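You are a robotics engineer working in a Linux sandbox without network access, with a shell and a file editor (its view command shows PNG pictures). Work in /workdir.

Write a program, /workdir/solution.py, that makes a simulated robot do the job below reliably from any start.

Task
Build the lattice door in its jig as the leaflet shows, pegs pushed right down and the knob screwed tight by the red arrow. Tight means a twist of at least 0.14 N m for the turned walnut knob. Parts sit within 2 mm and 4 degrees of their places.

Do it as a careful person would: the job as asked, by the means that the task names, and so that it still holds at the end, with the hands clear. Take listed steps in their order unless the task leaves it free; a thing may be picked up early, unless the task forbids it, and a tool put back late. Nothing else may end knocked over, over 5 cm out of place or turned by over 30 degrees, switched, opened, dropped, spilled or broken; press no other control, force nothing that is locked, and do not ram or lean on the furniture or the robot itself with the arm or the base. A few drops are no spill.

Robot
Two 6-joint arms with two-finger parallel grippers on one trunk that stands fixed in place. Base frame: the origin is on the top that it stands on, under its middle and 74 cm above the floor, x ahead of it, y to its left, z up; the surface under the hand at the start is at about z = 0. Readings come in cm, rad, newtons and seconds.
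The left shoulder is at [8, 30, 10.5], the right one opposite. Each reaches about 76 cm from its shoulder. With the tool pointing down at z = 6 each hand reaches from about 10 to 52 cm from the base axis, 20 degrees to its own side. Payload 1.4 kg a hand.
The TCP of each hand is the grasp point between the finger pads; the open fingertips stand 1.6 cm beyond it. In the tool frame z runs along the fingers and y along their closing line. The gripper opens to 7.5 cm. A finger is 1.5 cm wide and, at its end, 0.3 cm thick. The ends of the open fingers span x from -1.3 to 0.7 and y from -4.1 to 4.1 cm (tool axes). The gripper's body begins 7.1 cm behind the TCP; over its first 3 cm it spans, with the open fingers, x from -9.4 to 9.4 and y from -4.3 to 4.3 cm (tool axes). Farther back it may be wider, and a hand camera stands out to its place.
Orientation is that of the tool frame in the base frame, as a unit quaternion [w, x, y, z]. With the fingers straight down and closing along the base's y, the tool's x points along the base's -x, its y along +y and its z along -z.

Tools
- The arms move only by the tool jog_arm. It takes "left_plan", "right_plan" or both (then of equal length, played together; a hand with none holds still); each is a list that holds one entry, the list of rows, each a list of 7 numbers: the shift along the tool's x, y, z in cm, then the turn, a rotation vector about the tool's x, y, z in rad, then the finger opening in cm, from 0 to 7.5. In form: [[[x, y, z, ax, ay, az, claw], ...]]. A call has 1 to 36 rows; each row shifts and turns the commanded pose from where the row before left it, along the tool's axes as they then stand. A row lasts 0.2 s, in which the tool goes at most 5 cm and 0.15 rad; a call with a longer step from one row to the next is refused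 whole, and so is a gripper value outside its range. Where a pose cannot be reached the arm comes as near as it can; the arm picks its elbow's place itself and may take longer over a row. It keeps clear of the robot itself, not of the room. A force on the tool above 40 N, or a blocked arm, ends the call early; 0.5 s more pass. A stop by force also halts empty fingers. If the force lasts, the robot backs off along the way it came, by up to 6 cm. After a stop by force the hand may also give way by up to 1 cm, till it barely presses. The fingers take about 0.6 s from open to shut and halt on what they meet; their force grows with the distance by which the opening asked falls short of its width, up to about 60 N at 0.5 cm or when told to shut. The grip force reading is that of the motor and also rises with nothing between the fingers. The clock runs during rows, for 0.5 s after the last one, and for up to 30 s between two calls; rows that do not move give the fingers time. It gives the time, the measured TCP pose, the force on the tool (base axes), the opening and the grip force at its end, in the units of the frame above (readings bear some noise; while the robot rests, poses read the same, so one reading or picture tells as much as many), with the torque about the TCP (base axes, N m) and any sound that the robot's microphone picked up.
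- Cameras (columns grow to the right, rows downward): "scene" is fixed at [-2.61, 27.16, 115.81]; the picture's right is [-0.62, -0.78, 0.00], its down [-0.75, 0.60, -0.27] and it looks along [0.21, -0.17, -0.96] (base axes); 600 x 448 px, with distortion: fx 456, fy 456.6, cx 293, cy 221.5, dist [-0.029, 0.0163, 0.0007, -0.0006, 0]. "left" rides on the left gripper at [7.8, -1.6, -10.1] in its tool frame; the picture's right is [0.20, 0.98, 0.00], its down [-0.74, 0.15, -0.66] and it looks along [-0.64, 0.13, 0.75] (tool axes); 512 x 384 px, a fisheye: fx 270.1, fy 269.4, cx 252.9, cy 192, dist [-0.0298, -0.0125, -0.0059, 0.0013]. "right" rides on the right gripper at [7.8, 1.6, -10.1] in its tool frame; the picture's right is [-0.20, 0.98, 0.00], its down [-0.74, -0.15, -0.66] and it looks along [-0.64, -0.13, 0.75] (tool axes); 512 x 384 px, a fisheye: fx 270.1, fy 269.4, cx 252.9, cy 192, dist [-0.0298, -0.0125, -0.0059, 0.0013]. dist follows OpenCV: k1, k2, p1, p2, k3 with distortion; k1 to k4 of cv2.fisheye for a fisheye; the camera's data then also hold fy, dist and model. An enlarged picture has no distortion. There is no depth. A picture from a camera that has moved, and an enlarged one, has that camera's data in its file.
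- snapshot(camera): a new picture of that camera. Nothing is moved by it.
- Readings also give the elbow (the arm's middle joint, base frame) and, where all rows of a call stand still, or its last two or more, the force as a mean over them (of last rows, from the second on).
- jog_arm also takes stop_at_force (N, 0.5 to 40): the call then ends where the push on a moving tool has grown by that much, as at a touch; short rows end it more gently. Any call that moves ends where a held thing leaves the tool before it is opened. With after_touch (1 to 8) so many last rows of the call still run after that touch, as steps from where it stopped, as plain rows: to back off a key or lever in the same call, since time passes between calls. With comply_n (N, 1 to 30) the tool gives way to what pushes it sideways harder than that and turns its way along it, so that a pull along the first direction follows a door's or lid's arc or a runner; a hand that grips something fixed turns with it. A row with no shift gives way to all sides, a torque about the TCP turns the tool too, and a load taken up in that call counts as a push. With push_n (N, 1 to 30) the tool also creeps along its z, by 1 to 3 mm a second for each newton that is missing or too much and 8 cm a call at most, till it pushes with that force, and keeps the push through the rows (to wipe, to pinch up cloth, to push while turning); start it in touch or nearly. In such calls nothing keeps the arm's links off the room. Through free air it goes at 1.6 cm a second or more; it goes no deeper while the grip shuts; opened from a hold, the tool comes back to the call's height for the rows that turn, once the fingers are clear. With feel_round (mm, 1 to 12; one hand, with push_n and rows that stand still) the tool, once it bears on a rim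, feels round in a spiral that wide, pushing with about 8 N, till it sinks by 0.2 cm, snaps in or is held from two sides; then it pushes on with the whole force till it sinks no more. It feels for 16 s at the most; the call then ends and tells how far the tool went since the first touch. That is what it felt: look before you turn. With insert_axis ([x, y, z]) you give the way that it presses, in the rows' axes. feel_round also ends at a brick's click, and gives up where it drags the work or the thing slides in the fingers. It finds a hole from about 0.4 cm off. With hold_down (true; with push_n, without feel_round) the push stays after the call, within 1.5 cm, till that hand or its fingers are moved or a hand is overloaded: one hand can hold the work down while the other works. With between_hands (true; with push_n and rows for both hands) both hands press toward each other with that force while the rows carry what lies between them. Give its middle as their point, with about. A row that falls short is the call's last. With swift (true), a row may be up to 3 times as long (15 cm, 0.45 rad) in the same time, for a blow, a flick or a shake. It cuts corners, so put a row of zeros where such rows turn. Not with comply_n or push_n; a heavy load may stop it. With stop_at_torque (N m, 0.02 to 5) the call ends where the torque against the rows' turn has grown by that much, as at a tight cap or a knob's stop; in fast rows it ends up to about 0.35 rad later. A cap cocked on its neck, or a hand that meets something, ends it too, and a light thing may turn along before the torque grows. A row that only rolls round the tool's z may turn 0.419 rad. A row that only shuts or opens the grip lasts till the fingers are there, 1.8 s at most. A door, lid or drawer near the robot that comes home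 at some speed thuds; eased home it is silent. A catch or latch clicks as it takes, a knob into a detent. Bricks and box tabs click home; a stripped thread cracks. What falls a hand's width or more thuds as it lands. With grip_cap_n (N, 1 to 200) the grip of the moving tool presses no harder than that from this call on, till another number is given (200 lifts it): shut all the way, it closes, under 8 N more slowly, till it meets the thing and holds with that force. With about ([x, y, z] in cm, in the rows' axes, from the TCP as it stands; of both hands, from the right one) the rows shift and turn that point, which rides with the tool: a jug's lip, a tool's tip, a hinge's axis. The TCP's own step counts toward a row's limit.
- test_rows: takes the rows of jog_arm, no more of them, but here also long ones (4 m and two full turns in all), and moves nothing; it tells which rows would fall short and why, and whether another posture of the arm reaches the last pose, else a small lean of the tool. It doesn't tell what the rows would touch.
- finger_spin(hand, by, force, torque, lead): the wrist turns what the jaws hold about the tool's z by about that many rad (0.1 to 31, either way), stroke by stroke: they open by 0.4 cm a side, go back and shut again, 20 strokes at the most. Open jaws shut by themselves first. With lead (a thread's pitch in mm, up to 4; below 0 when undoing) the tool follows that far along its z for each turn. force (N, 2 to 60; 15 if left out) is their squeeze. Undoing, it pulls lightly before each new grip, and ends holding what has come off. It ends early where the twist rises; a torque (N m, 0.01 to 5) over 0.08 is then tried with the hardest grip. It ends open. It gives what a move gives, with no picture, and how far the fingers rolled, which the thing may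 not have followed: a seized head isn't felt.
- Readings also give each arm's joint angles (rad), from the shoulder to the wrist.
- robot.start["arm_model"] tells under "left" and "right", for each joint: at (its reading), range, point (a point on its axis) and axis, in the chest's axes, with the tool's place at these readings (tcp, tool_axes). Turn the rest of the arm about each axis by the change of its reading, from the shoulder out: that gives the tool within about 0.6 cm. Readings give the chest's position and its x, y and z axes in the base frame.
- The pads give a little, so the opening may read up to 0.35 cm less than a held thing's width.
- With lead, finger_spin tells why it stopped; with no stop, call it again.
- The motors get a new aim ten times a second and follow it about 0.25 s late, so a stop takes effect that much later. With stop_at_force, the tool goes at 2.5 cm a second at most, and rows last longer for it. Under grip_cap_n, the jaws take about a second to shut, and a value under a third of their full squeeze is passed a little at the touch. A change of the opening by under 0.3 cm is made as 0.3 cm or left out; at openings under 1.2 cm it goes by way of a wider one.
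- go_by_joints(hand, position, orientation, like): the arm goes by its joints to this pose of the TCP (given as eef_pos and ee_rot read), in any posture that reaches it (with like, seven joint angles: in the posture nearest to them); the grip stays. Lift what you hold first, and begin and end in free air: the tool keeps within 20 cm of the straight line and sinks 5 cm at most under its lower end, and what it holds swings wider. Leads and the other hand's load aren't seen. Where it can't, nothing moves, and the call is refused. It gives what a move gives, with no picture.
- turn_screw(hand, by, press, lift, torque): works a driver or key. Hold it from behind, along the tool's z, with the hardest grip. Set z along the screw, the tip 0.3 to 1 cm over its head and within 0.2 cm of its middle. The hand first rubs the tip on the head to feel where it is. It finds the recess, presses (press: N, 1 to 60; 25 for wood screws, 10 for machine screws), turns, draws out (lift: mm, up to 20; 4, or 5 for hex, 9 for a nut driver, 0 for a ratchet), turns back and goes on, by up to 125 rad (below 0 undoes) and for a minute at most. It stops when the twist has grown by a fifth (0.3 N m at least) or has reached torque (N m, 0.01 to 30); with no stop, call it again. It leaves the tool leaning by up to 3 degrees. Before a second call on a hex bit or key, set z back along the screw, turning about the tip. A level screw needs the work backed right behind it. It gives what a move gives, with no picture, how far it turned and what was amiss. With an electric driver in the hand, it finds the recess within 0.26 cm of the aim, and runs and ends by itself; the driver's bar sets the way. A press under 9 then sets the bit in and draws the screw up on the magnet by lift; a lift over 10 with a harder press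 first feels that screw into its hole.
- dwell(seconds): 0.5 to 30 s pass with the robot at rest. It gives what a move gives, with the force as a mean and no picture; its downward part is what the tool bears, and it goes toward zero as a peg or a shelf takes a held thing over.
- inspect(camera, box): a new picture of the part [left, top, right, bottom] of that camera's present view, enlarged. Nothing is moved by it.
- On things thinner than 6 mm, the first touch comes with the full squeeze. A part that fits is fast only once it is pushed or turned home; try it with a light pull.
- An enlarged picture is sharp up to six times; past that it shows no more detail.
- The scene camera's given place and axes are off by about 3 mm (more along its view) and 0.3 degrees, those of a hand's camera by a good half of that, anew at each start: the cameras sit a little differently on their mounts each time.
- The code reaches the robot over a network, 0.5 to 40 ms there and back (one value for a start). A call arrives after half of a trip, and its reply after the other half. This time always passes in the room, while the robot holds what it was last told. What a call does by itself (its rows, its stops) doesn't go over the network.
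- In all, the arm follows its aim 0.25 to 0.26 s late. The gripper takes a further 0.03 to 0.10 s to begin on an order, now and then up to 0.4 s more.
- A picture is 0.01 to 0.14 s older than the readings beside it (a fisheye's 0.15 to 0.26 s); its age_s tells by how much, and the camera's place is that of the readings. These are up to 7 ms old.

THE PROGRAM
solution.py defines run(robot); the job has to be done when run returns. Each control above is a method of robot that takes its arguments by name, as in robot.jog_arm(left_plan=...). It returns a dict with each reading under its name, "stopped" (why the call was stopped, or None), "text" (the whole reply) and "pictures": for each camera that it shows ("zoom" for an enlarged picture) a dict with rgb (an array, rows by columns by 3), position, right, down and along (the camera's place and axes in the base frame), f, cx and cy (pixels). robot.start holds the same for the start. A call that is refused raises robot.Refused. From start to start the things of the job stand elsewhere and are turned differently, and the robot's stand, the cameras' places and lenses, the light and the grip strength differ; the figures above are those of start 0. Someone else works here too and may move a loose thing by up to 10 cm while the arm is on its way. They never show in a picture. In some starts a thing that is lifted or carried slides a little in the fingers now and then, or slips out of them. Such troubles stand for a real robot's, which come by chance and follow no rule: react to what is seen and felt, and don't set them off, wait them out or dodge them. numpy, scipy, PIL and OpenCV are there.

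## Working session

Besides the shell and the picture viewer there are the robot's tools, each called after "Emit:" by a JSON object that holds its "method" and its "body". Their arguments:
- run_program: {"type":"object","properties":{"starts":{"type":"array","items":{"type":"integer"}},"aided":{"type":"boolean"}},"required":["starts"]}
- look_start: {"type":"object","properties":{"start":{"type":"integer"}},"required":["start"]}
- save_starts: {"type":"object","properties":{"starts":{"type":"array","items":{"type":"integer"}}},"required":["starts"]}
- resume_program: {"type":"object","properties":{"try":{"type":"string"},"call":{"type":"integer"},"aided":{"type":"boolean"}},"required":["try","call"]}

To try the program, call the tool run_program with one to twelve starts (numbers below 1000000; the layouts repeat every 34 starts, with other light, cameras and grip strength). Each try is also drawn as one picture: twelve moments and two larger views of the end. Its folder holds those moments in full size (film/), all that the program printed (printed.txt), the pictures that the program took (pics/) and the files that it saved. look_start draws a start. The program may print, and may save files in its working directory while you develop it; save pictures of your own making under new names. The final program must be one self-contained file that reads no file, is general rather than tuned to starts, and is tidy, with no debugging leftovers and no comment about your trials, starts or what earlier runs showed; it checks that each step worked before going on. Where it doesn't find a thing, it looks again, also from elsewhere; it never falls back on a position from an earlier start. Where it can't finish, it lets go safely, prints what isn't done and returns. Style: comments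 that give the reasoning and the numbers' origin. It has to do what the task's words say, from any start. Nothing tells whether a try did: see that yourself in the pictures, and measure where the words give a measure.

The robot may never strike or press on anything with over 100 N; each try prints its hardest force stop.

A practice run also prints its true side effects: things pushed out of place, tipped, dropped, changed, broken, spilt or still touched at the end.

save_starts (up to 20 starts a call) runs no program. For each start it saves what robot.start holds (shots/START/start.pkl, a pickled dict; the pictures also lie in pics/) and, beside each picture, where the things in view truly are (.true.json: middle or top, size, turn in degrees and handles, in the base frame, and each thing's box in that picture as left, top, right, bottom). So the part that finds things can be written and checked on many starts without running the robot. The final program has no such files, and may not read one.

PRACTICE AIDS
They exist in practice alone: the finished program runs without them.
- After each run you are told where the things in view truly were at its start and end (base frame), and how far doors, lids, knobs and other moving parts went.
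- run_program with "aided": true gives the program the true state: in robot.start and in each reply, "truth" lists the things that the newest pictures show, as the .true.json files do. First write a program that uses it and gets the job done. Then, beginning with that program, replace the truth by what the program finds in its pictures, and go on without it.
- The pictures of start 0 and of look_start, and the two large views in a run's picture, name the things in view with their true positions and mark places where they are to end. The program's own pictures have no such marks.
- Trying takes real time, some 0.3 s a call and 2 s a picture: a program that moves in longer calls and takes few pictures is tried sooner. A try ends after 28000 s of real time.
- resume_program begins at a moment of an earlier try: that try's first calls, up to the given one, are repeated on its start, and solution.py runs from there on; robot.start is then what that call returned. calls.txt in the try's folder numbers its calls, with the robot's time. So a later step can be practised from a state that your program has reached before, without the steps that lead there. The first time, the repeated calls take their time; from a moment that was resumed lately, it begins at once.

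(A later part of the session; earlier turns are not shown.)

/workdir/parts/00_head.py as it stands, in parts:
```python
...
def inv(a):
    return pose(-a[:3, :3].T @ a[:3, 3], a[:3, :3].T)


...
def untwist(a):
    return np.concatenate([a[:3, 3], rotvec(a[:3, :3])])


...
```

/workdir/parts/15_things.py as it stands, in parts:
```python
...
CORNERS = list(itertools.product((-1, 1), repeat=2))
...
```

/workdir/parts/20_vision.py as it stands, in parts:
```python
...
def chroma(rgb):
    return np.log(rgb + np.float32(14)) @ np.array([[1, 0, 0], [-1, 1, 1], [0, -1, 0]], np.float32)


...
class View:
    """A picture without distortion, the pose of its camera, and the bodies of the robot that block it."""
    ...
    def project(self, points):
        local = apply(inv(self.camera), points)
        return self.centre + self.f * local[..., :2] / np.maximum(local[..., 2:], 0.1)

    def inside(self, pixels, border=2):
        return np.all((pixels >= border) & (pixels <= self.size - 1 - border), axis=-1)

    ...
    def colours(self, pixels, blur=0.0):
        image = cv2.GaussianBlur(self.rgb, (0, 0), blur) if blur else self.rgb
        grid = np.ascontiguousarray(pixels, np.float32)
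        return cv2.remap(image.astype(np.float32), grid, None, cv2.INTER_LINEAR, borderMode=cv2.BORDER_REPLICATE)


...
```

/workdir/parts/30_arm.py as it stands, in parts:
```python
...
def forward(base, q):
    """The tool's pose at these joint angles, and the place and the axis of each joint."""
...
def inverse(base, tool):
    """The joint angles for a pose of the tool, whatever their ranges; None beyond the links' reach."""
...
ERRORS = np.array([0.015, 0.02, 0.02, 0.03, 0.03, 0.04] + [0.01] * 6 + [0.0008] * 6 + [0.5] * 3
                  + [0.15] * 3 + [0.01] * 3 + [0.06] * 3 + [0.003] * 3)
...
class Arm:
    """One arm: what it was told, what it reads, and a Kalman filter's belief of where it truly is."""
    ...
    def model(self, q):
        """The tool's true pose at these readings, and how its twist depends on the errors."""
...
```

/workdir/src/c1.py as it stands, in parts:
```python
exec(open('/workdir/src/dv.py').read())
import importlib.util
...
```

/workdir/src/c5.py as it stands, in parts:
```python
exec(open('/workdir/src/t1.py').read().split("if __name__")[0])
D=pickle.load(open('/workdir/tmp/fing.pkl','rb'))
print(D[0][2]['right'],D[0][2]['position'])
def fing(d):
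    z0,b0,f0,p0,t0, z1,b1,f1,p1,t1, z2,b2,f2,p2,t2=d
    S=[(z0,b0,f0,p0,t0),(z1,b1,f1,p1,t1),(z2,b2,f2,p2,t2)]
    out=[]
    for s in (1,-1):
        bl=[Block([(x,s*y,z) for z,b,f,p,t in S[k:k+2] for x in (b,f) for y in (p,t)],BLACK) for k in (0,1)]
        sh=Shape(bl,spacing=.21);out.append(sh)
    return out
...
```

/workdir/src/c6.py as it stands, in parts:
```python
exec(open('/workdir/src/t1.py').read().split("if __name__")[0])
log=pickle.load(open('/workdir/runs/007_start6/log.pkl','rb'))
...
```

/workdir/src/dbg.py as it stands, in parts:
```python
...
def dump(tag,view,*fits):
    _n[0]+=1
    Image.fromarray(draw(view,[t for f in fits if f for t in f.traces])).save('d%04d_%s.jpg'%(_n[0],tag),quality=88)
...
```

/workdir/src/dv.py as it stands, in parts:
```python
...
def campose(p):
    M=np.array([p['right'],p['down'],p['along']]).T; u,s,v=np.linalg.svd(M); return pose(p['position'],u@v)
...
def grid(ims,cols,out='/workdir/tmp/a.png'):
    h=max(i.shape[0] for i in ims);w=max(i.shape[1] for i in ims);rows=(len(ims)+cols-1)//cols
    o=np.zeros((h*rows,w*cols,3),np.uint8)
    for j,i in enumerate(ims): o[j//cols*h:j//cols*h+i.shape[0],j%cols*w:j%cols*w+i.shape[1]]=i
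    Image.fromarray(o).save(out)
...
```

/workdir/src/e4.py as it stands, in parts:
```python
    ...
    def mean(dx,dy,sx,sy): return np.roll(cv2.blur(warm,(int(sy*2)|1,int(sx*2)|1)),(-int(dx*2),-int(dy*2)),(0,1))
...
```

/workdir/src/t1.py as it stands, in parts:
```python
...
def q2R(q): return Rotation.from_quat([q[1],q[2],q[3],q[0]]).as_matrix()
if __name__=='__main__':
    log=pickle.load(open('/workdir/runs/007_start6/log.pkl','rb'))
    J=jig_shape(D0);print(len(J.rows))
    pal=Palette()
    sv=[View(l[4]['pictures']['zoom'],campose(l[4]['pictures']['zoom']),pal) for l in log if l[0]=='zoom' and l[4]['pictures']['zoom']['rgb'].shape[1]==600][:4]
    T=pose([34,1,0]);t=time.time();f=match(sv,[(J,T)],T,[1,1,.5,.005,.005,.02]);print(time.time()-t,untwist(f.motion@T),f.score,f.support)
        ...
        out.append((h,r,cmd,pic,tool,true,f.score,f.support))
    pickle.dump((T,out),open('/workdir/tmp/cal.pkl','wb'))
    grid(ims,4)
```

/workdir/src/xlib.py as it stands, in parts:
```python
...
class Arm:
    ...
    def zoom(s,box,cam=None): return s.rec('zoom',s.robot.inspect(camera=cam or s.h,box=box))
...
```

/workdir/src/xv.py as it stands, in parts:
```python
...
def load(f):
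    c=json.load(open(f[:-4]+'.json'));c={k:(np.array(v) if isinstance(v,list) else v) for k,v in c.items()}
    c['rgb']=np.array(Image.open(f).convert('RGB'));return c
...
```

View /workdir/tmp/a.png

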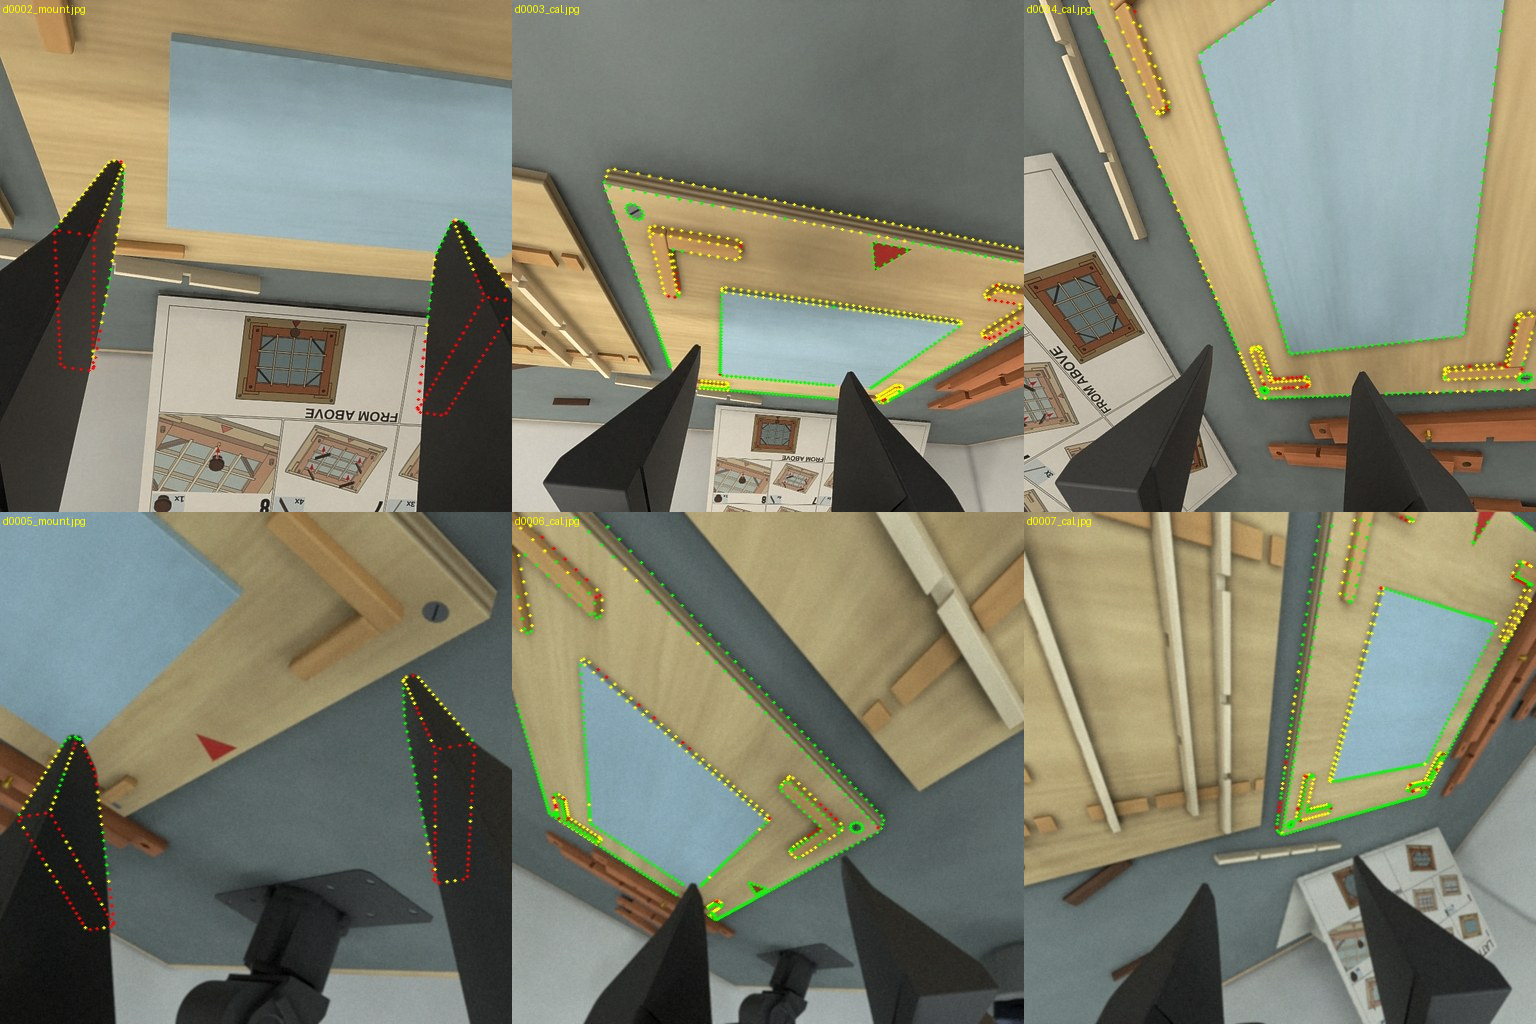

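Emit:
{"method": "run_program", "body": {"starts": [1,3,9,12], "aided": true}}

```text
start 1: the program ran to its end; ended at 191 s after 106 calls; force stops 0; side effects: none; picture: runs/010_start1/film.png
truly, at the start (base frame, cm): studded cherry stile middle [33.9, 31.1, 1.2], turned -1.0 degrees; cherry door rail middle [35.8, 44.0, 0.8], turned 176.0 degrees; plain cherry stile middle [34.1, 36.9, 0.8], turned -7.0 degrees; cherry door rail middle [22.6, 57.8, 0.8], turned 65.0 degrees; long lattice bar middle [58.0, -19.5, 0.6], turned -112.0 degrees; long lattice bar middle [14.1, -3.2, 0.6], turned -62.0 degrees; short lattice bar middle [30.2, -39.7, 1.1], turned -82.0 degrees; short lattice bar middle [33.5, -16.5, 1.5], turned 0.0 degrees; short lattice bar middle [44.2, -15.2, 1.5], turned 84.0 degrees; pointed walnut brace middle [29.3, -13.6, 1.5], turned -180.0 degrees; walnut peg middle [33.1, -26.9, 2.3], turned -8.0 degrees; pointed walnut brace middle [28.3, -27.3, 1.5], turned 0.0 degrees; walnut peg middle [35.8, -31.5, 2.3], turned -90.0 degrees; pointed walnut brace middle [35.0, -21.3, 1.5], turned 178.0 degrees; walnut peg middle [50.9, -36.1, 1.4], turned -74.0 degrees; pointed walnut brace middle [18.8, -41.4, 0.6], turned 144.0 degrees
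truly, at the end (base frame, cm): studded cherry stile middle [33.9, 31.1, 1.2], turned -1.0 degrees; cherry door rail middle [35.8, 44.0, 0.8], turned 176.0 degrees; plain cherry stile middle [34.1, 36.9, 0.8], turned -7.0 degrees; cherry door rail middle [22.6, 57.8, 0.8], turned 65.0 degrees; long lattice bar middle [58.0, -19.5, 0.6], turned -112.0 degrees; long lattice bar middle [14.1, -3.2, 0.6], turned -62.0 degrees; short lattice bar middle [30.2, -39.7, 1.1], turned -82.0 degrees; short lattice bar middle [33.5, -16.5, 1.5], turned 0.0 degrees; short lattice bar middle [44.2, -15.2, 1.5], turned 84.0 degrees; pointed walnut brace middle [29.3, -13.6, 1.5], turned -180.0 degrees; walnut peg middle [33.1, -26.9, 2.3], turned -8.0 degrees; pointed walnut brace middle [28.3, -27.3, 1.5], turned 0.0 degrees; walnut peg middle [35.8, -31.5, 2.3], turned -90.0 degrees; pointed walnut brace middle [35.0, -21.3, 1.5], turned 178.0 degrees; walnut peg middle [50.9, -36.1, 1.4], turned -74.0 degrees; pointed walnut brace middle [18.8, -41.4, 0.6], turned 144.0 degrees
jig 0.43187046 [34.648 12.363  0.    -0.001 -0.008  0.197] 0.30790979839209737 [0.025 0.008 4.973] 0.8738406896591187
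left mount [ 0.194 -0.114 -0.132  0.022  0.221  0.059] 0.21973049364093955 [0.03  0.005 4.984] 0.8754140138626099
0 0.54 528 [-0.545  0.669 -0.057  0.134  0.794  0.534]
1 0.48 541 [-0.146  0.131  0.191 -0.215  0.338  0.438]
2 0.69 213 [ 0.025  0.073  0.135 -0.521  0.145 -0.108]
3 0.67 238 [ 0.226 -0.156 -0.18   0.094  0.375  0.052]
4 0.59 242 [-0.128 -0.154 -0.07  -0.035 -0.087 -0.099]
5 0.49 520 [-0.023 -0.02   0.045 -0.117  0.033  0.007]
22 0.68 498 [ 0.062  0.017  0.005 -0.056 -0.07   0.019]
23 0.35 252 [-0.084 -0.027 -0.02   0.076 -0.203 -0.082]
[ 0.716 -0.735  0.621  0.638  1.278  1.471  0.    -0.473  0.065 -0.333 -0.32   0.011 -0.072 -0.001 -0.005  0.008  0.018 -0.013] [ 0.927  0.16  -0.054 -0.14   0.132 -0.208 -0.    -0.005 -0.001 -0.064 -0.018 -0.019  0.001 -0.003 -0.001] 35.66364049911499
right mount [-0.007  0.109  0.362 -0.103  0.219  0.241] 0.13815645135473856 [-0.008 -0.008  5.084] 0.8737495541572571
0 0.61 537 [-0.181  0.244  0.194 -0.196 -1.162  1.898]
1 0.55 512 [-0.003 -0.12  -0.106 -0.024 -0.068 -0.2  ]
2 0.38 628 [-0.224  0.029 -0.064  0.652 -0.2   -0.058]
3 0.55 622 [ 0.038  0.049  0.249 -0.051  0.386  0.35 ]
4 0.51 429 [ 0.149  0.066  0.002 -0.225  0.467 -0.089]
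5 0.52 580 [-0.052  0.    -0.05   0.106  0.102  0.162]
22 0.51 399 [ 0.026  0.005  0.01   0.073 -0.019 -0.052]
23 0.49 452 [-0.076  0.017 -0.046  0.159 -0.24   0.075]
[-0.321 -0.444 -0.572 -0.811 -1.298  1.742  0.    -0.614 -0.951 -0.177 -0.347  0.078 -0.11   0.011  0.044  0.017  0.039 -0.025] [ 0.274 -0.119  0.211 -0.157  0.101 -0.204  0.003 -0.002  0.    -0.056  0.017 -0.038  0.003 -0.004  0.001] 35.275789976119995

start 3: the program ran to its end; ended at 177 s after 106 calls; force stops 0; side effects: none; picture: runs/010_start3/film.png
truly, at the start (base frame, cm): studded cherry stile middle [32.0, 32.6, 1.2], turned 173.0 degrees; cherry door rail middle [20.0, 40.0, 0.8], turned -9.0 degrees; plain cherry stile middle [22.5, 58.7, 0.8], turned 15.0 degrees; cherry door rail middle [26.0, 47.8, 0.8], turned 13.0 degrees; long lattice bar middle [19.0, -4.2, 0.6], turned 2.0 degrees; long lattice bar middle [33.5, -10.5, 1.5], turned 0.0 degrees; short lattice bar middle [46.5, -35.5, 0.3], turned -85.0 degrees; short lattice bar middle [33.5, -16.5, 1.5], turned 0.0 degrees; short lattice bar middle [60.1, -15.3, 0.6], turned -5.0 degrees; pointed walnut brace middle [56.5, -21.7, 0.6], turned 54.0 degrees; walnut peg middle [29.2, -30.5, 1.3], turned 86.0 degrees; pointed walnut brace middle [12.6, -16.6, 0.6], turned -39.0 degrees; walnut peg middle [33.6, -29.3, 2.3], turned 105.0 degrees; pointed walnut brace middle [11.9, 9.7, 0.6], turned 20.0 degrees; walnut peg middle [39.1, -31.5, 2.3], turned -90.0 degrees; pointed walnut brace middle [33.1, -8.0, 1.5], turned -167.0 degrees
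truly, at the end (base frame, cm): studded cherry stile middle [32.0, 32.6, 1.2], turned 173.0 degrees; cherry door rail middle [20.0, 40.0, 0.8], turned -9.0 degrees; plain cherry stile middle [22.5, 58.7, 0.8], turned 15.0 degrees; cherry door rail middle [26.0, 47.8, 0.8], turned 13.0 degrees; long lattice bar middle [19.0, -4.2, 0.6], turned 2.0 degrees; long lattice bar middle [33.5, -10.5, 1.5], turned 0.0 degrees; short lattice bar middle [46.5, -35.5, 0.3], turned -85.0 degrees; short lattice bar middle [33.5, -16.5, 1.5], turned 0.0 degrees; short lattice bar middle [60.1, -15.3, 0.6], turned -5.0 degrees; pointed walnut brace middle [56.5, -21.7, 0.6], turned 54.0 degrees; walnut peg middle [29.2, -30.5, 1.3], turned 86.0 degrees; pointed walnut brace middle [12.6, -16.6, 0.6], turned -39.0 degrees; walnut peg middle [33.6, -29.3, 2.3], turned 105.0 degrees; pointed walnut brace middle [11.9, 9.7, 0.6], turned 20.0 degrees; walnut peg middle [39.1, -31.5, 2.3], turned -90.0 degrees; pointed walnut brace middle [33.1, -8.0, 1.5], turned -167.0 degrees
jig 0.3241973 [33.73  12.128  0.     0.002 -0.002 -0.149] 0.2487210971342327 [-0.042 -0.06   5.13 ] 0.8102867603302002
left mount [ 0.013  0.094  0.203 -0.069  0.101  0.037] 0.1693325626135496 [-0.079 -0.092  5.113] 0.8093692660331726
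0 0.53 515 [ 0.166  0.498 -0.224 -0.513  0.409 -3.144]
1 0.48 546 [ 0.147  0.015  0.203 -0.39   0.029  0.399]
2 0.56 230 [ 0.021 -0.171 -0.176  0.716  0.491 -0.305]
3 0.55 222 [-0.118 -0.494 -0.044  0.028 -0.2    0.266]
4 0.47 511 [ 0.026 -0.043  0.072 -0.193  0.293 -0.023]
5 0.51 417 [-0.073  0.126 -0.054  0.261 -0.416 -0.019]
22 0.58 385 [-0.082  0.02  -0.087  0.115  0.27  -0.065]
23 0.46 456 [-0.149 -0.047 -0.02  -0.001 -0.082  0.126]
[ 0.351 -1.123  1.21   0.123  0.467 -2.606  0.    -0.882  0.197 -0.565  0.217  0.094 -0.017  0.062  0.02   0.014  0.047 -0.006] [ 0.105  0.298  0.009 -0.156 -0.092 -0.218 -0.002 -0.005 -0.    -0.124 -0.044 -0.02   0.    -0.001  0.002] 35.781803131103516
right mount [-0.102 -0.007  0.002  0.052  0.112 -0.044] 0.14081505904833294 [-0.108 -0.091  5.15 ] 0.713742733001709
0 0.26 706 [ 0.122 -0.656 -0.038  1.372  1.463  1.627]
1 0.29 495 [-0.26   0.304 -0.068 -0.554 -0.234 -0.003]
2 0.28 437 [ 0.329  0.01   0.24  -0.341  0.755 -0.052]
3 0.32 413 [ 0.131  0.135 -0.062 -0.225  0.219  0.002]
4 0.38 358 [ 0.05  -0.119 -0.006  0.046 -0.233  0.208]
5 0.32 558 [-0.054 -0.016 -0.106  0.167 -0.149 -0.023]
22 0.27 493 [ 0.119  0.008  0.124  0.013  0.28  -0.081]
23 0.23 581 [ 0.059  0.047  0.034  0.073  0.213 -0.027]
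[-0.377 -0.881 -0.098  2.315 -0.222  0.322  0.    -0.73  -0.458 -0.277 -0.279  0.029 -0.079 -0.092  0.006 -0.03  -0.012 -0.009] [ 0.58   0.156 -0.128 -0.084  0.043 -0.074 -0.    -0.003 -0.     0.056  0.041  0.043  0.001  0.004 -0.001] 33.84179139137268

start 9: the program ran to its end; ended at 168 s after 106 calls; force stops 0; side effects: none; picture: runs/010_start9/film.png
truly, at the start (base frame, cm): studded cherry stile middle [20.5, -0.5, 1.2], turned -3.0 degrees; cherry door rail middle [33.5, 9.1, 0.8], turned 150.0 degrees; plain cherry stile middle [35.1, 30.9, 0.8], turned 180.0 degrees; cherry door rail middle [37.3, 21.9, 0.8], turned -7.0 degrees; long lattice bar middle [22.9, -33.9, 0.6], turned -179.0 degrees; long lattice bar middle [33.5, -40.5, 1.5], turned 0.0 degrees; short lattice bar middle [57.3, -45.3, 0.6], turned -129.0 degrees; short lattice bar middle [33.5, -46.5, 1.5], turned 0.0 degrees; short lattice bar middle [33.5, -49.5, 1.5], turned 0.0 degrees; pointed walnut brace middle [57.5, -65.0, 0.6], turned 30.0 degrees; walnut peg middle [36.0, -71.6, 1.4], turned 146.0 degrees; pointed walnut brace middle [25.8, -67.3, 0.6], turned -174.0 degrees; walnut peg middle [34.7, -64.4, 0.4], turned 180.0 degrees; pointed walnut brace middle [14.4, -40.9, 0.6], turned -18.0 degrees; walnut peg middle [38.4, -59.7, 2.3], turned 49.0 degrees; pointed walnut brace middle [17.1, -47.1, 0.6], turned -121.0 degrees
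truly, at the end (base frame, cm): studded cherry stile middle [20.5, -0.5, 1.2], turned -3.0 degrees; cherry door rail middle [33.5, 9.1, 0.8], turned 150.0 degrees; plain cherry stile middle [35.1, 30.9, 0.8], turned 180.0 degrees; cherry door rail middle [37.3, 21.9, 0.8], turned -7.0 degrees; long lattice bar middle [22.9, -33.9, 0.6], turned -179.0 degrees; long lattice bar middle [33.5, -40.5, 1.5], turned 0.0 degrees; short lattice bar middle [57.3, -45.3, 0.6], turned -129.0 degrees; short lattice bar middle [33.5, -46.5, 1.5], turned 0.0 degrees; short lattice bar middle [33.5, -49.5, 1.5], turned 0.0 degrees; pointed walnut brace middle [57.5, -65.0, 0.6], turned 30.0 degrees; walnut peg middle [36.0, -71.6, 1.4], turned 146.0 degrees; pointed walnut brace middle [25.8, -67.3, 0.6], turned -174.0 degrees; walnut peg middle [34.7, -64.4, 0.4], turned 180.0 degrees; pointed walnut brace middle [14.4, -40.9, 0.6], turned -18.0 degrees; walnut peg middle [38.4, -59.7, 2.3], turned 49.0 degrees; pointed walnut brace middle [17.1, -47.1, 0.6], turned -121.0 degrees
jig 0.8853564 [ 35.051 -16.882   0.      0.003  -0.006  -0.252] 0.2915362576817179 [-0.059 -0.024  4.932] 0.8993549942970276
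left mount [-0.056  0.179  0.081 -0.013  0.218  0.16 ] 0.3390534072506126 [-0.031  0.031  5.068] 0.8314425349235535
0 0.44 638 [ 1.353 -2.232  0.028  1.312  0.209 -0.058]
1 0.47 517 [-0.461  0.044  0.64   0.381  0.39   0.221]
2 0.49 397 [ 0.023 -0.118 -0.034  0.118  0.074 -0.023]
3 0.36 357 [-0.476  0.024 -0.026 -0.035 -0.592  0.268]
4 0.36 213 [ 0.101  0.045 -0.134  0.052 -0.467 -0.023]
5 0.58 309 [ 0.023  0.029  0.101 -0.087  0.177  0.121]
22 0.48 467 [0.008 0.079 0.041 0.232 0.276 0.136]
23 0.64 249 [ 0.116 -0.038  0.066  0.326  0.286 -0.177]
[-0.419 -0.402 -0.046  0.652 -0.995 -1.083  0.    -0.338 -0.554 -0.277 -0.145  0.157 -0.101  0.063 -0.007 -0.024 -0.043  0.01 ] [ 1.582  1.378  0.04  -0.133 -0.147 -0.105 -0.    -0.005  0.003  0.072 -0.017  0.08   0.006  0.006 -0.002] 32.501765727996826
right mount [-0.048 -0.124  0.347  0.009  0.147 -0.156] 0.13502272692066955 [-0.012  0.028  4.826] 0.7174748778343201
0 0.40 556 [-0.639  1.713 -0.255 -0.31  -2.368 -0.98 ]
1 0.39 545 [-0.438  0.136  0.123  0.237  0.236 -0.272]
2 0.28 175 [ 0.519 -0.066  0.024 -0.374  0.167  0.113]
3 0.31 484 [ 0.009 -0.097  0.062  0.005 -0.238 -0.091]
4 0.34 545 [-0.076 -0.05   0.033  0.113 -0.05  -0.053]
5 0.40 319 [ 0.018 -0.121 -0.163 -0.006 -0.247 -0.04 ]
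22 0.40 482 [-0.024  0.007 -0.033  0.112 -0.018  0.025]
23 0.47 266 [-0.022  0.042 -0.007 -0.103  0.009 -0.048]
[ 0.103 -0.623 -0.045 -1.719  1.497 -1.57   0.    -0.343 -0.16  -0.193 -0.109  0.04  -0.078  0.005 -0.012 -0.003 -0.005 -0.   ] [ 0.296  1.568 -0.055 -0.113 -0.002 -0.206  0.001 -0.    -0.001 -0.022  0.037 -0.013 -0.001  0.    -0.001] 30.48845648765564

start 12: the program ran to its end; ended at 183 s after 106 calls; force stops 0; side effects: none; picture: runs/010_start12/film.png
truly, at the start (base frame, cm): studded cherry stile middle [34.5, 1.4, 1.2], turned 6.0 degrees; cherry door rail middle [35.8, 13.5, 0.8], turned -174.0 degrees; plain cherry stile middle [28.7, 8.1, 0.8], turned -1.0 degrees; cherry door rail middle [32.7, 22.7, 0.8], turned 156.0 degrees; long lattice bar middle [33.5, -37.5, 1.5], turned 0.0 degrees; long lattice bar middle [6.0, -52.6, 0.6], turned -139.0 degrees; short lattice bar middle [33.5, -43.5, 1.5], turned 0.0 degrees; short lattice bar middle [55.5, -53.8, 0.6], turned -60.0 degrees; short lattice bar middle [33.5, -49.5, 1.5], turned 0.0 degrees; pointed walnut brace middle [24.1, -34.0, 0.6], turned 171.0 degrees; walnut peg middle [28.2, -69.6, 1.4], turned -59.0 degrees; pointed walnut brace middle [36.8, -34.0, 0.6], turned -5.0 degrees; walnut peg middle [37.5, -65.0, 1.4], turned 2.0 degrees; pointed walnut brace middle [53.8, -65.3, 0.6], turned -131.0 degrees; walnut peg middle [39.1, -61.5, 2.3], turned -90.0 degrees; pointed walnut brace middle [31.3, -46.6, 1.5], turned -178.0 degrees
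truly, at the end (base frame, cm): studded cherry stile middle [34.5, 1.4, 1.2], turned 6.0 degrees; cherry door rail middle [35.8, 13.5, 0.8], turned -174.0 degrees; plain cherry stile middle [28.7, 8.1, 0.8], turned -1.0 degrees; cherry door rail middle [32.7, 22.7, 0.8], turned 156.0 degrees; long lattice bar middle [33.5, -37.5, 1.5], turned 0.0 degrees; long lattice bar middle [6.0, -52.6, 0.6], turned -139.0 degrees; short lattice bar middle [33.5, -43.5, 1.5], turned 0.0 degrees; short lattice bar middle [55.5, -53.8, 0.6], turned -60.0 degrees; short lattice bar middle [33.5, -49.5, 1.5], turned 0.0 degrees; pointed walnut brace middle [24.1, -34.0, 0.6], turned 171.0 degrees; walnut peg middle [28.2, -69.6, 1.4], turned -59.0 degrees; pointed walnut brace middle [36.8, -34.0, 0.6], turned -5.0 degrees; walnut peg middle [37.5, -65.0, 1.4], turned 2.0 degrees; pointed walnut brace middle [53.8, -65.3, 0.6], turned -131.0 degrees; walnut peg middle [39.1, -61.5, 2.3], turned -90.0 degrees; pointed walnut brace middle [31.3, -46.6, 1.5], turned -178.0 degrees
jig 0.36372796 [ 34.    -18.296  -0.     -0.005   0.001  -0.374] 0.2980679176848927 [0.024 0.011 5.036] 0.8959525227546692
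left mount [-0.159 -0.001  0.037 -0.127  0.225  0.154] 0.3647036984956987 [-0.032 -0.041  5.126] 0.8426728844642639
0 0.48 652 [ 0.795 -0.647 -0.099  1.166  1.384 -1.115]
1 0.53 640 [ 0.303 -0.189  0.35  -0.571 -1.702  0.146]
2 0.52 630 [ 0.236 -0.004  0.037 -0.037 -0.024  0.006]
3 0.46 508 [-0.211  0.194  0.061 -0.063  0.37  -0.187]
4 0.56 371 [ 0.09  -0.082 -0.021  0.071  0.22   0.073]
5 0.38 495 [-0.066  0.174  0.146 -0.238  0.198 -0.088]
22 0.41 613 [ 0.003 -0.025  0.034  0.003 -0.021  0.073]
23 0.51 345 [-0.067  0.118 -0.13   0.002  0.182 -0.195]
[-0.996 -0.324  0.072  0.953 -2.708 -2.345  0.    -0.233 -0.224 -0.371 -0.34   0.05  -0.086  0.012 -0.014 -0.008  0.001 -0.016] [ 0.806 -0.224 -0.073 -0.009 -0.031 -0.177  0.    -0.008 -0.003 -0.058  0.097 -0.103  0.001  0.002 -0.003] 35.34534168243408
right mount [-0.049  0.072  0.09  -0.036  0.156  0.06 ] 0.13736541074939937 [0.028 0.    5.025] 0.8551645874977112
0 0.44 550 [ 0.237 -0.296 -0.199 -0.649  1.25   0.253]
1 0.54 417 [-0.052 -0.165 -0.074  0.003 -0.572 -0.302]
2 0.57 500 [-0.362  0.029 -0.13  -0.584 -0.482 -0.265]
3 0.55 269 [-0.018 -0.081 -0.03   0.033  0.01   0.072]
4 0.58 345 [-0.013  0.095 -0.094 -0.153  0.644  0.015]
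5 0.66 469 [ 0.006 -0.015 -0.     0.193 -0.212  0.076]
22 0.46 531 [-0.102 -0.116 -0.061  0.343 -0.03  -0.192]
23 0.48 660 [ 0.005  0.013 -0.006  0.072  0.043  0.1  ]
[-0.934 -0.574  0.428 -0.173 -1.77  -0.647  0.    -0.361  0.42  -0.414 -0.209  0.12  -0.075  0.015 -0.095 -0.019 -0.013  0.015] [-0.224 -0.188 -0.189 -0.124  0.039 -0.286  0.001 -0.002 -0.002 -0.001  0.003 -0.009  0.001  0.001  0.001] 34.2335205078125
```

```bash
cd /workdir && cat > src/c7.py <<'EOF'
exec(open('/workdir/src/dv.py').read())
class R: pass
ALL=[]
for run,st in (('009',0),('010',1),('010',3),('010',9),('010',12)):
    data=pickle.load(open(f'/workdir/runs/{run}_start{st}/data.pkl','rb'));r=R();r.start=pickle.load(open(f'/workdir/shots/{st}/start.pkl','rb'))
    for name in('left','right'):
        A=Arm(r,name);D=[d for d in data if d[0]==name];q0=A.q
        Js,zs=[],[]
        for it in range(3):
            Js,zs=[],[]
            for _,q,fl,aim,read,true,cov,sc in D:
                A.flank=fl;t,J=A.model(q);Js.append(J[:,:27]);zs.append(untwist(inv(t)@true)+J[:,:27]@A.errors[:27])
            W=np.tile(1/np.array([.06]*3+[.003]*3),len(D));J=np.vstack(Js)*W[:,None];z=np.concatenate(zs)*W
            sd=ERRORS[:27].copy();sd[18:21]=2
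            A.errors[:27]=np.linalg.solve(J.T@J+np.diag(1/sd**2),J.T@z)
        res=((z-J@A.errors[:27])/W).reshape(-1,6)
        A.flank=0*fl;e0=untwist(inv(forward(A.base,q0)[0])@A.model(q0)[0])
        print(st,name,'rms',np.r_[res.std(0)[:3],np.degrees(res.std(0)[3:])],'at start pose',forward(A.base,q0)[0][:3,:3]@e0[:3],'base',A.errors[18:21])
        ALL.append((A.errors[:27].copy(),D,res,A))
E=np.array([a[0] for a in ALL]);print('mean',E.mean(0).round(4).tolist());print('sd',E.std(0).round(4).tolist())
# residuals in joint space
RQ=[];X_=[]
for e,D,res,A in ALL:
    for d,r in zip(D,res):
        t,J=A.model(d[1]);RQ.append(np.linalg.solve(J[:,:6],r));X_.append(np.r_[d[1],d[2],inverse(A.base,d[3])-d[1]])
RQ=np.degrees(RQ);X_=np.array(X_);print('joint res sd',RQ.std(0))
for j in range(6): print(j,np.array([np.corrcoef(RQ[:,j],X_[:,k])[0,1] for k in range(18)]).round(2))
print('aim-read deg',np.degrees(X_[:,12:]).mean(0),np.degrees(X_[:,12:]).std(0))
pickle.dump((RQ,X_),open('/workdir/tmp/rq.pkl','wb'))
import matplotlib;matplotlib.use('Agg');import matplotlib.pyplot as P
f,ax=P.subplots(2,6,figsize=(20,7))
for j in range(6):
    ax[0,j].scatter(X_[:,j],RQ[:,j],c=np.arange(len(RQ))//24,cmap='tab10',s=12);ax[1,j].scatter(X_[:,j],np.degrees(X_[:,12+j]),c=X_[:,6+j],s=12)
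P.tight_layout();P.savefig('/workdir/tmp/a.png',dpi=75)
EOF
python3 src/c7.py
```

```text
0 left rms [0.056 0.042 0.041 0.14  0.114 0.074] at start pose [ 0.524 -0.014  0.179] base [ 1.987  0.051 -0.386]
0 right rms [0.131 0.081 0.118 0.203 0.217 0.111] at start pose [ 0.449  0.031 -0.098] base [-0.823 -0.748 -0.02 ]
1 left rms [0.047 0.035 0.057 0.097 0.129 0.063] at start pose [0.593 0.465 0.092] base [ 0.913  0.166 -0.048]
1 right rms [0.084 0.092 0.11  0.147 0.258 0.16 ] at start pose [0.717 0.248 0.134] base [ 0.219 -0.18   0.207]
3 left rms [0.066 0.058 0.099 0.212 0.236 0.184] at start pose [-0.191  0.113 -0.119] base [0.042 0.302 0.081]
3 right rms [0.064 0.048 0.069 0.104 0.193 0.136] at start pose [-0.38   0.034  0.071] base [ 0.539  0.131 -0.176]
9 left rms [0.101 0.08  0.083 0.146 0.182 0.131] at start pose [1.262 1.255 0.038] base [1.496 1.414 0.097]
9 right rms [0.034 0.03  0.042 0.125 0.134 0.063] at start pose [0.137 0.702 0.353] base [ 0.26   1.591 -0.053]
12 left rms [0.063 0.069 0.076 0.112 0.149 0.083] at start pose [ 0.34  -0.192  0.12 ] base [ 0.764 -0.187 -0.066]
12 right rms [0.049 0.043 0.062 0.156 0.151 0.126] at start pose [-0.218 -0.224  0.033] base [-0.268 -0.168 -0.111]
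mean [-0.0034, -0.0081, -0.0019, 0.0063, -0.0097, -0.0047, 0.0, -0.0078, -0.0054, -0.0054, -0.0049, 0.0013, -0.0014, 0.0003, 0.0, -0.0003, 0.0002, -0.0001, 0.5128, 0.2372, -0.0475, -0.1052, 0.014, -0.1552, 0.0005, -0.0039, -0.0006]
sd [0.0093, 0.0052, 0.011, 0.0308, 0.0245, 0.0348, 0.0, 0.004, 0.0085, 0.003, 0.0037, 0.0011, 0.0005, 0.0009, 0.0009, 0.0005, 0.0005, 0.0002, 0.7828, 0.6901, 0.1543, 0.0512, 0.0902, 0.0534, 0.0012, 0.002, 0.0015]
joint res sd [0.167 0.182 0.285 0.228 0.188 0.204]
0 [ 0.29 -0.13  0.09  0.18  0.15  0.06  0.05 -0.06 -0.03 -0.03 -0.02  0.08  0.04  0.06 -0.07  0.04 -0.07  0.1 ]
1 [-0.05  0.05  0.05 -0.19  0.05 -0.09 -0.03  0.02 -0.07  0.01 -0.09 -0.04  0.01 -0.09  0.09 -0.06 -0.07 -0.01]
2 [ 0.12 -0.04  0.08 -0.01  0.03  0.04  0.12 -0.    0.09 -0.14  0.13  0.05 -0.04  0.06 -0.04  0.    0.05  0.  ]
3 [-0.06  0.05 -0.11  0.08  0.07 -0.   -0.03  0.06 -0.11  0.14 -0.08 -0.1   0.07  0.01 -0.    0.05  0.   -0.02]
4 [ 0.52  0.   -0.05  0.21  0.08 -0.05  0.22 -0.05  0.   -0.02  0.05 -0.06  0.09  0.12 -0.14  0.07 -0.08 -0.02]
5 [ 0.25 -0.08  0.03  0.26  0.1   0.14  0.05  0.01 -0.04  0.05 -0.04  0.06 -0.02  0.07  0.    0.04 -0.13  0.03]
aim-read deg [ 0.044 -0.031 -0.047  0.061  0.029  0.022] [0.256 0.33  0.412 0.298 0.264 0.319]Traceback (most recent call last):
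  File "/workdir/src/c7.py", line 30, in <module>
    import matplotlib;matplotlib.use('Agg');import matplotlib.pyplot as P
    ^^^^^^^^^^^^^^^^^
ModuleNotFoundError: No module named 'matplotlib'
```

```bash
cd /workdir && cat > src/c8.py <<'EOF'
exec(open('/workdir/src/dv.py').read())
import re
for run,st in (('009',0),('010',1),('010',3),('010',9),('010',12)):
    d=f'/workdir/runs/{run}_start{st}/';L=[l for l in open(d+'printed.txt') if 'mount' in l]
    fs=sorted(glob.glob(d+'pics/*zoom.png'));fs=[f for f in fs if 700<json.load(open(f[:-4]+'.json'))['f']<1000 or 560<json.load(open(f[:-4]+'.json'))['f']<700 ]
    fs=[f for f in fs if Image.open(f).size[0]==512]
    for l,f in zip(L,fs):
        o=np.array([float(x) for x in re.findall(r'\[([^\]]*)\]',l)[1].split()]);g=float(l.split()[-1])
        im=cv2.GaussianBlur(np.array(Image.open(f).convert('RGB')),(0,0),1)
        out=[]
        for (u,v) in (((75,235),(40,340),(450,300),(480,300)) if 'left' in l else ((75,280),(40,300),(440,235),(470,340))):
            c=chroma(im[v,u].astype(np.float32))-o;out.append(np.r_[c[:2]/g,c[2]].round(2))
        print(st,l[:5],*out)
EOF
python3 src/c8.py
```

```text
0 left  [ 0.06  0.05 -1.33] [ 0.06  0.07 -1.21] [ 0.09  0.06 -1.14] [ 0.09  0.03 -1.14]
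0 right [ 0.05  0.08 -1.28] [ 0.08  0.1  -1.15] [ 0.11  0.13 -1.13] [ 0.03  0.04 -1.08]
1 left  [ 0.05  0.05 -1.27] [ 0.03  0.06 -1.05] [ 0.03  0.04 -1.07] [ 0.07  0.05 -1.2 ]
1 right [ 0.08  0.12 -1.3 ] [ 0.03  0.08 -1.17] [ 0.05  0.07 -1.1 ] [ 0.01  0.05 -1.11]
3 left  [ 0.06  0.09 -1.  ] [ 0.05  0.09 -1.07] [ 0.05  0.05 -1.05] [ 0.05  0.07 -1.18]
3 right [ 0.1   0.06 -1.09] [ 0.07  0.05 -1.18] [ 0.2   0.17 -1.04] [ 0.13  0.15 -1.12]
9 left  [ 0.02  0.06 -0.91] [ 0.06  0.01 -1.04] [ 0.07  0.06 -1.46] [ 0.08  0.01 -1.1 ]
9 right [ 0.05  0.06 -1.04] [ 0.05  0.08 -1.19] [ 0.07  0.06 -0.8 ] [ 0.07  0.04 -0.87]
12 left  [ 0.02  0.01 -0.89] [ 0.02  0.01 -1.02] [ 0.04  0.08 -1.34] [ 0.04  0.03 -1.19]
12 right [ 0.04  0.1  -1.15] [ 0.04  0.08 -1.24] [ 0.04  0.08 -1.2 ] [ 0.05  0.04 -1.02]
```

```bash
cd /workdir && cat > src/c9.py <<'EOF'
exec(open('/workdir/src/t1.py').read().split("if __name__")[0])
T,out=pickle.load(open('/workdir/tmp/cal.pkl','rb'))
tr=json.load(open('/workdir/shots/6/pics/000_scene.true.json'))
print([(t['name'],t['centre']) for t in tr['things'] if abs(t['centre'][0]-33.5)<.01 or t['yaw']==-90])
P=np.array([[33.5+a*11,-29+b*13,.9] for a,b in CORNERS]);L=[]
for h,r,cmd,pic,tool,true,sc,su in out:
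    v=View(pic,true@inv(tool)@campose(pic),None);uv=v.project(P)
    if v.inside(uv).sum()>=3 and uv[:,1].mean()<330: L.append((np.linalg.norm(v.camera[:3,3]-[33.5,-29,0]),v))
L.sort(key=lambda x:x[0]);print([l[0] for l in L])
D=pickle.load(open('/workdir/tmp/fing.pkl','rb'))
log=pickle.load(open('/workdir/runs/007_start6/log.pkl','rb'))
ims=[]
sv=[View(l[4]['pictures']['zoom'],campose(l[4]['pictures']['zoom']),None) for l in log if l[0]=='zoom' and l[4]['pictures']['zoom']['rgb'].shape[1]==600][:4]
V=[View(d[2],campose(d[2]),None) for d in D[12:14]]
res=.04
for v in V:
    A,B=np.meshgrid(np.arange(16,-16,-res),np.arange(14,-14,-res));Q=np.stack([33.5+B,-29+A,0*A+1.15],-1)
    im=np.clip(v.colours(v.project(Q))*1.2,0,255).astype(np.uint8)
    for g in range(-14,15,2): im[::6,int((16-g)/res)]=(0,0,255);cv2.putText(im,str(g),(int((16-g)/res),12),0,.4,(255,255,0))
    for g in range(-12,14,2): im[int((14-g)/res),::6]=(0,0,255);cv2.putText(im,str(g),(0,int((14-g)/res)),0,.4,(255,255,0))
    ims.append(im)
grid(ims,2)
EOF
python3 src/c9.py
```

```text
[('long lattice bar', [33.5, -20.5, 1.5]), ('short lattice bar', [33.5, -26.5, 1.5]), ('short lattice bar', [33.5, -29.5, 1.5]), ('walnut peg', [35.8, -41.5, 2.3]), ('pointed walnut brace', [21.4, -39.3, 0.2])]
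[]
```

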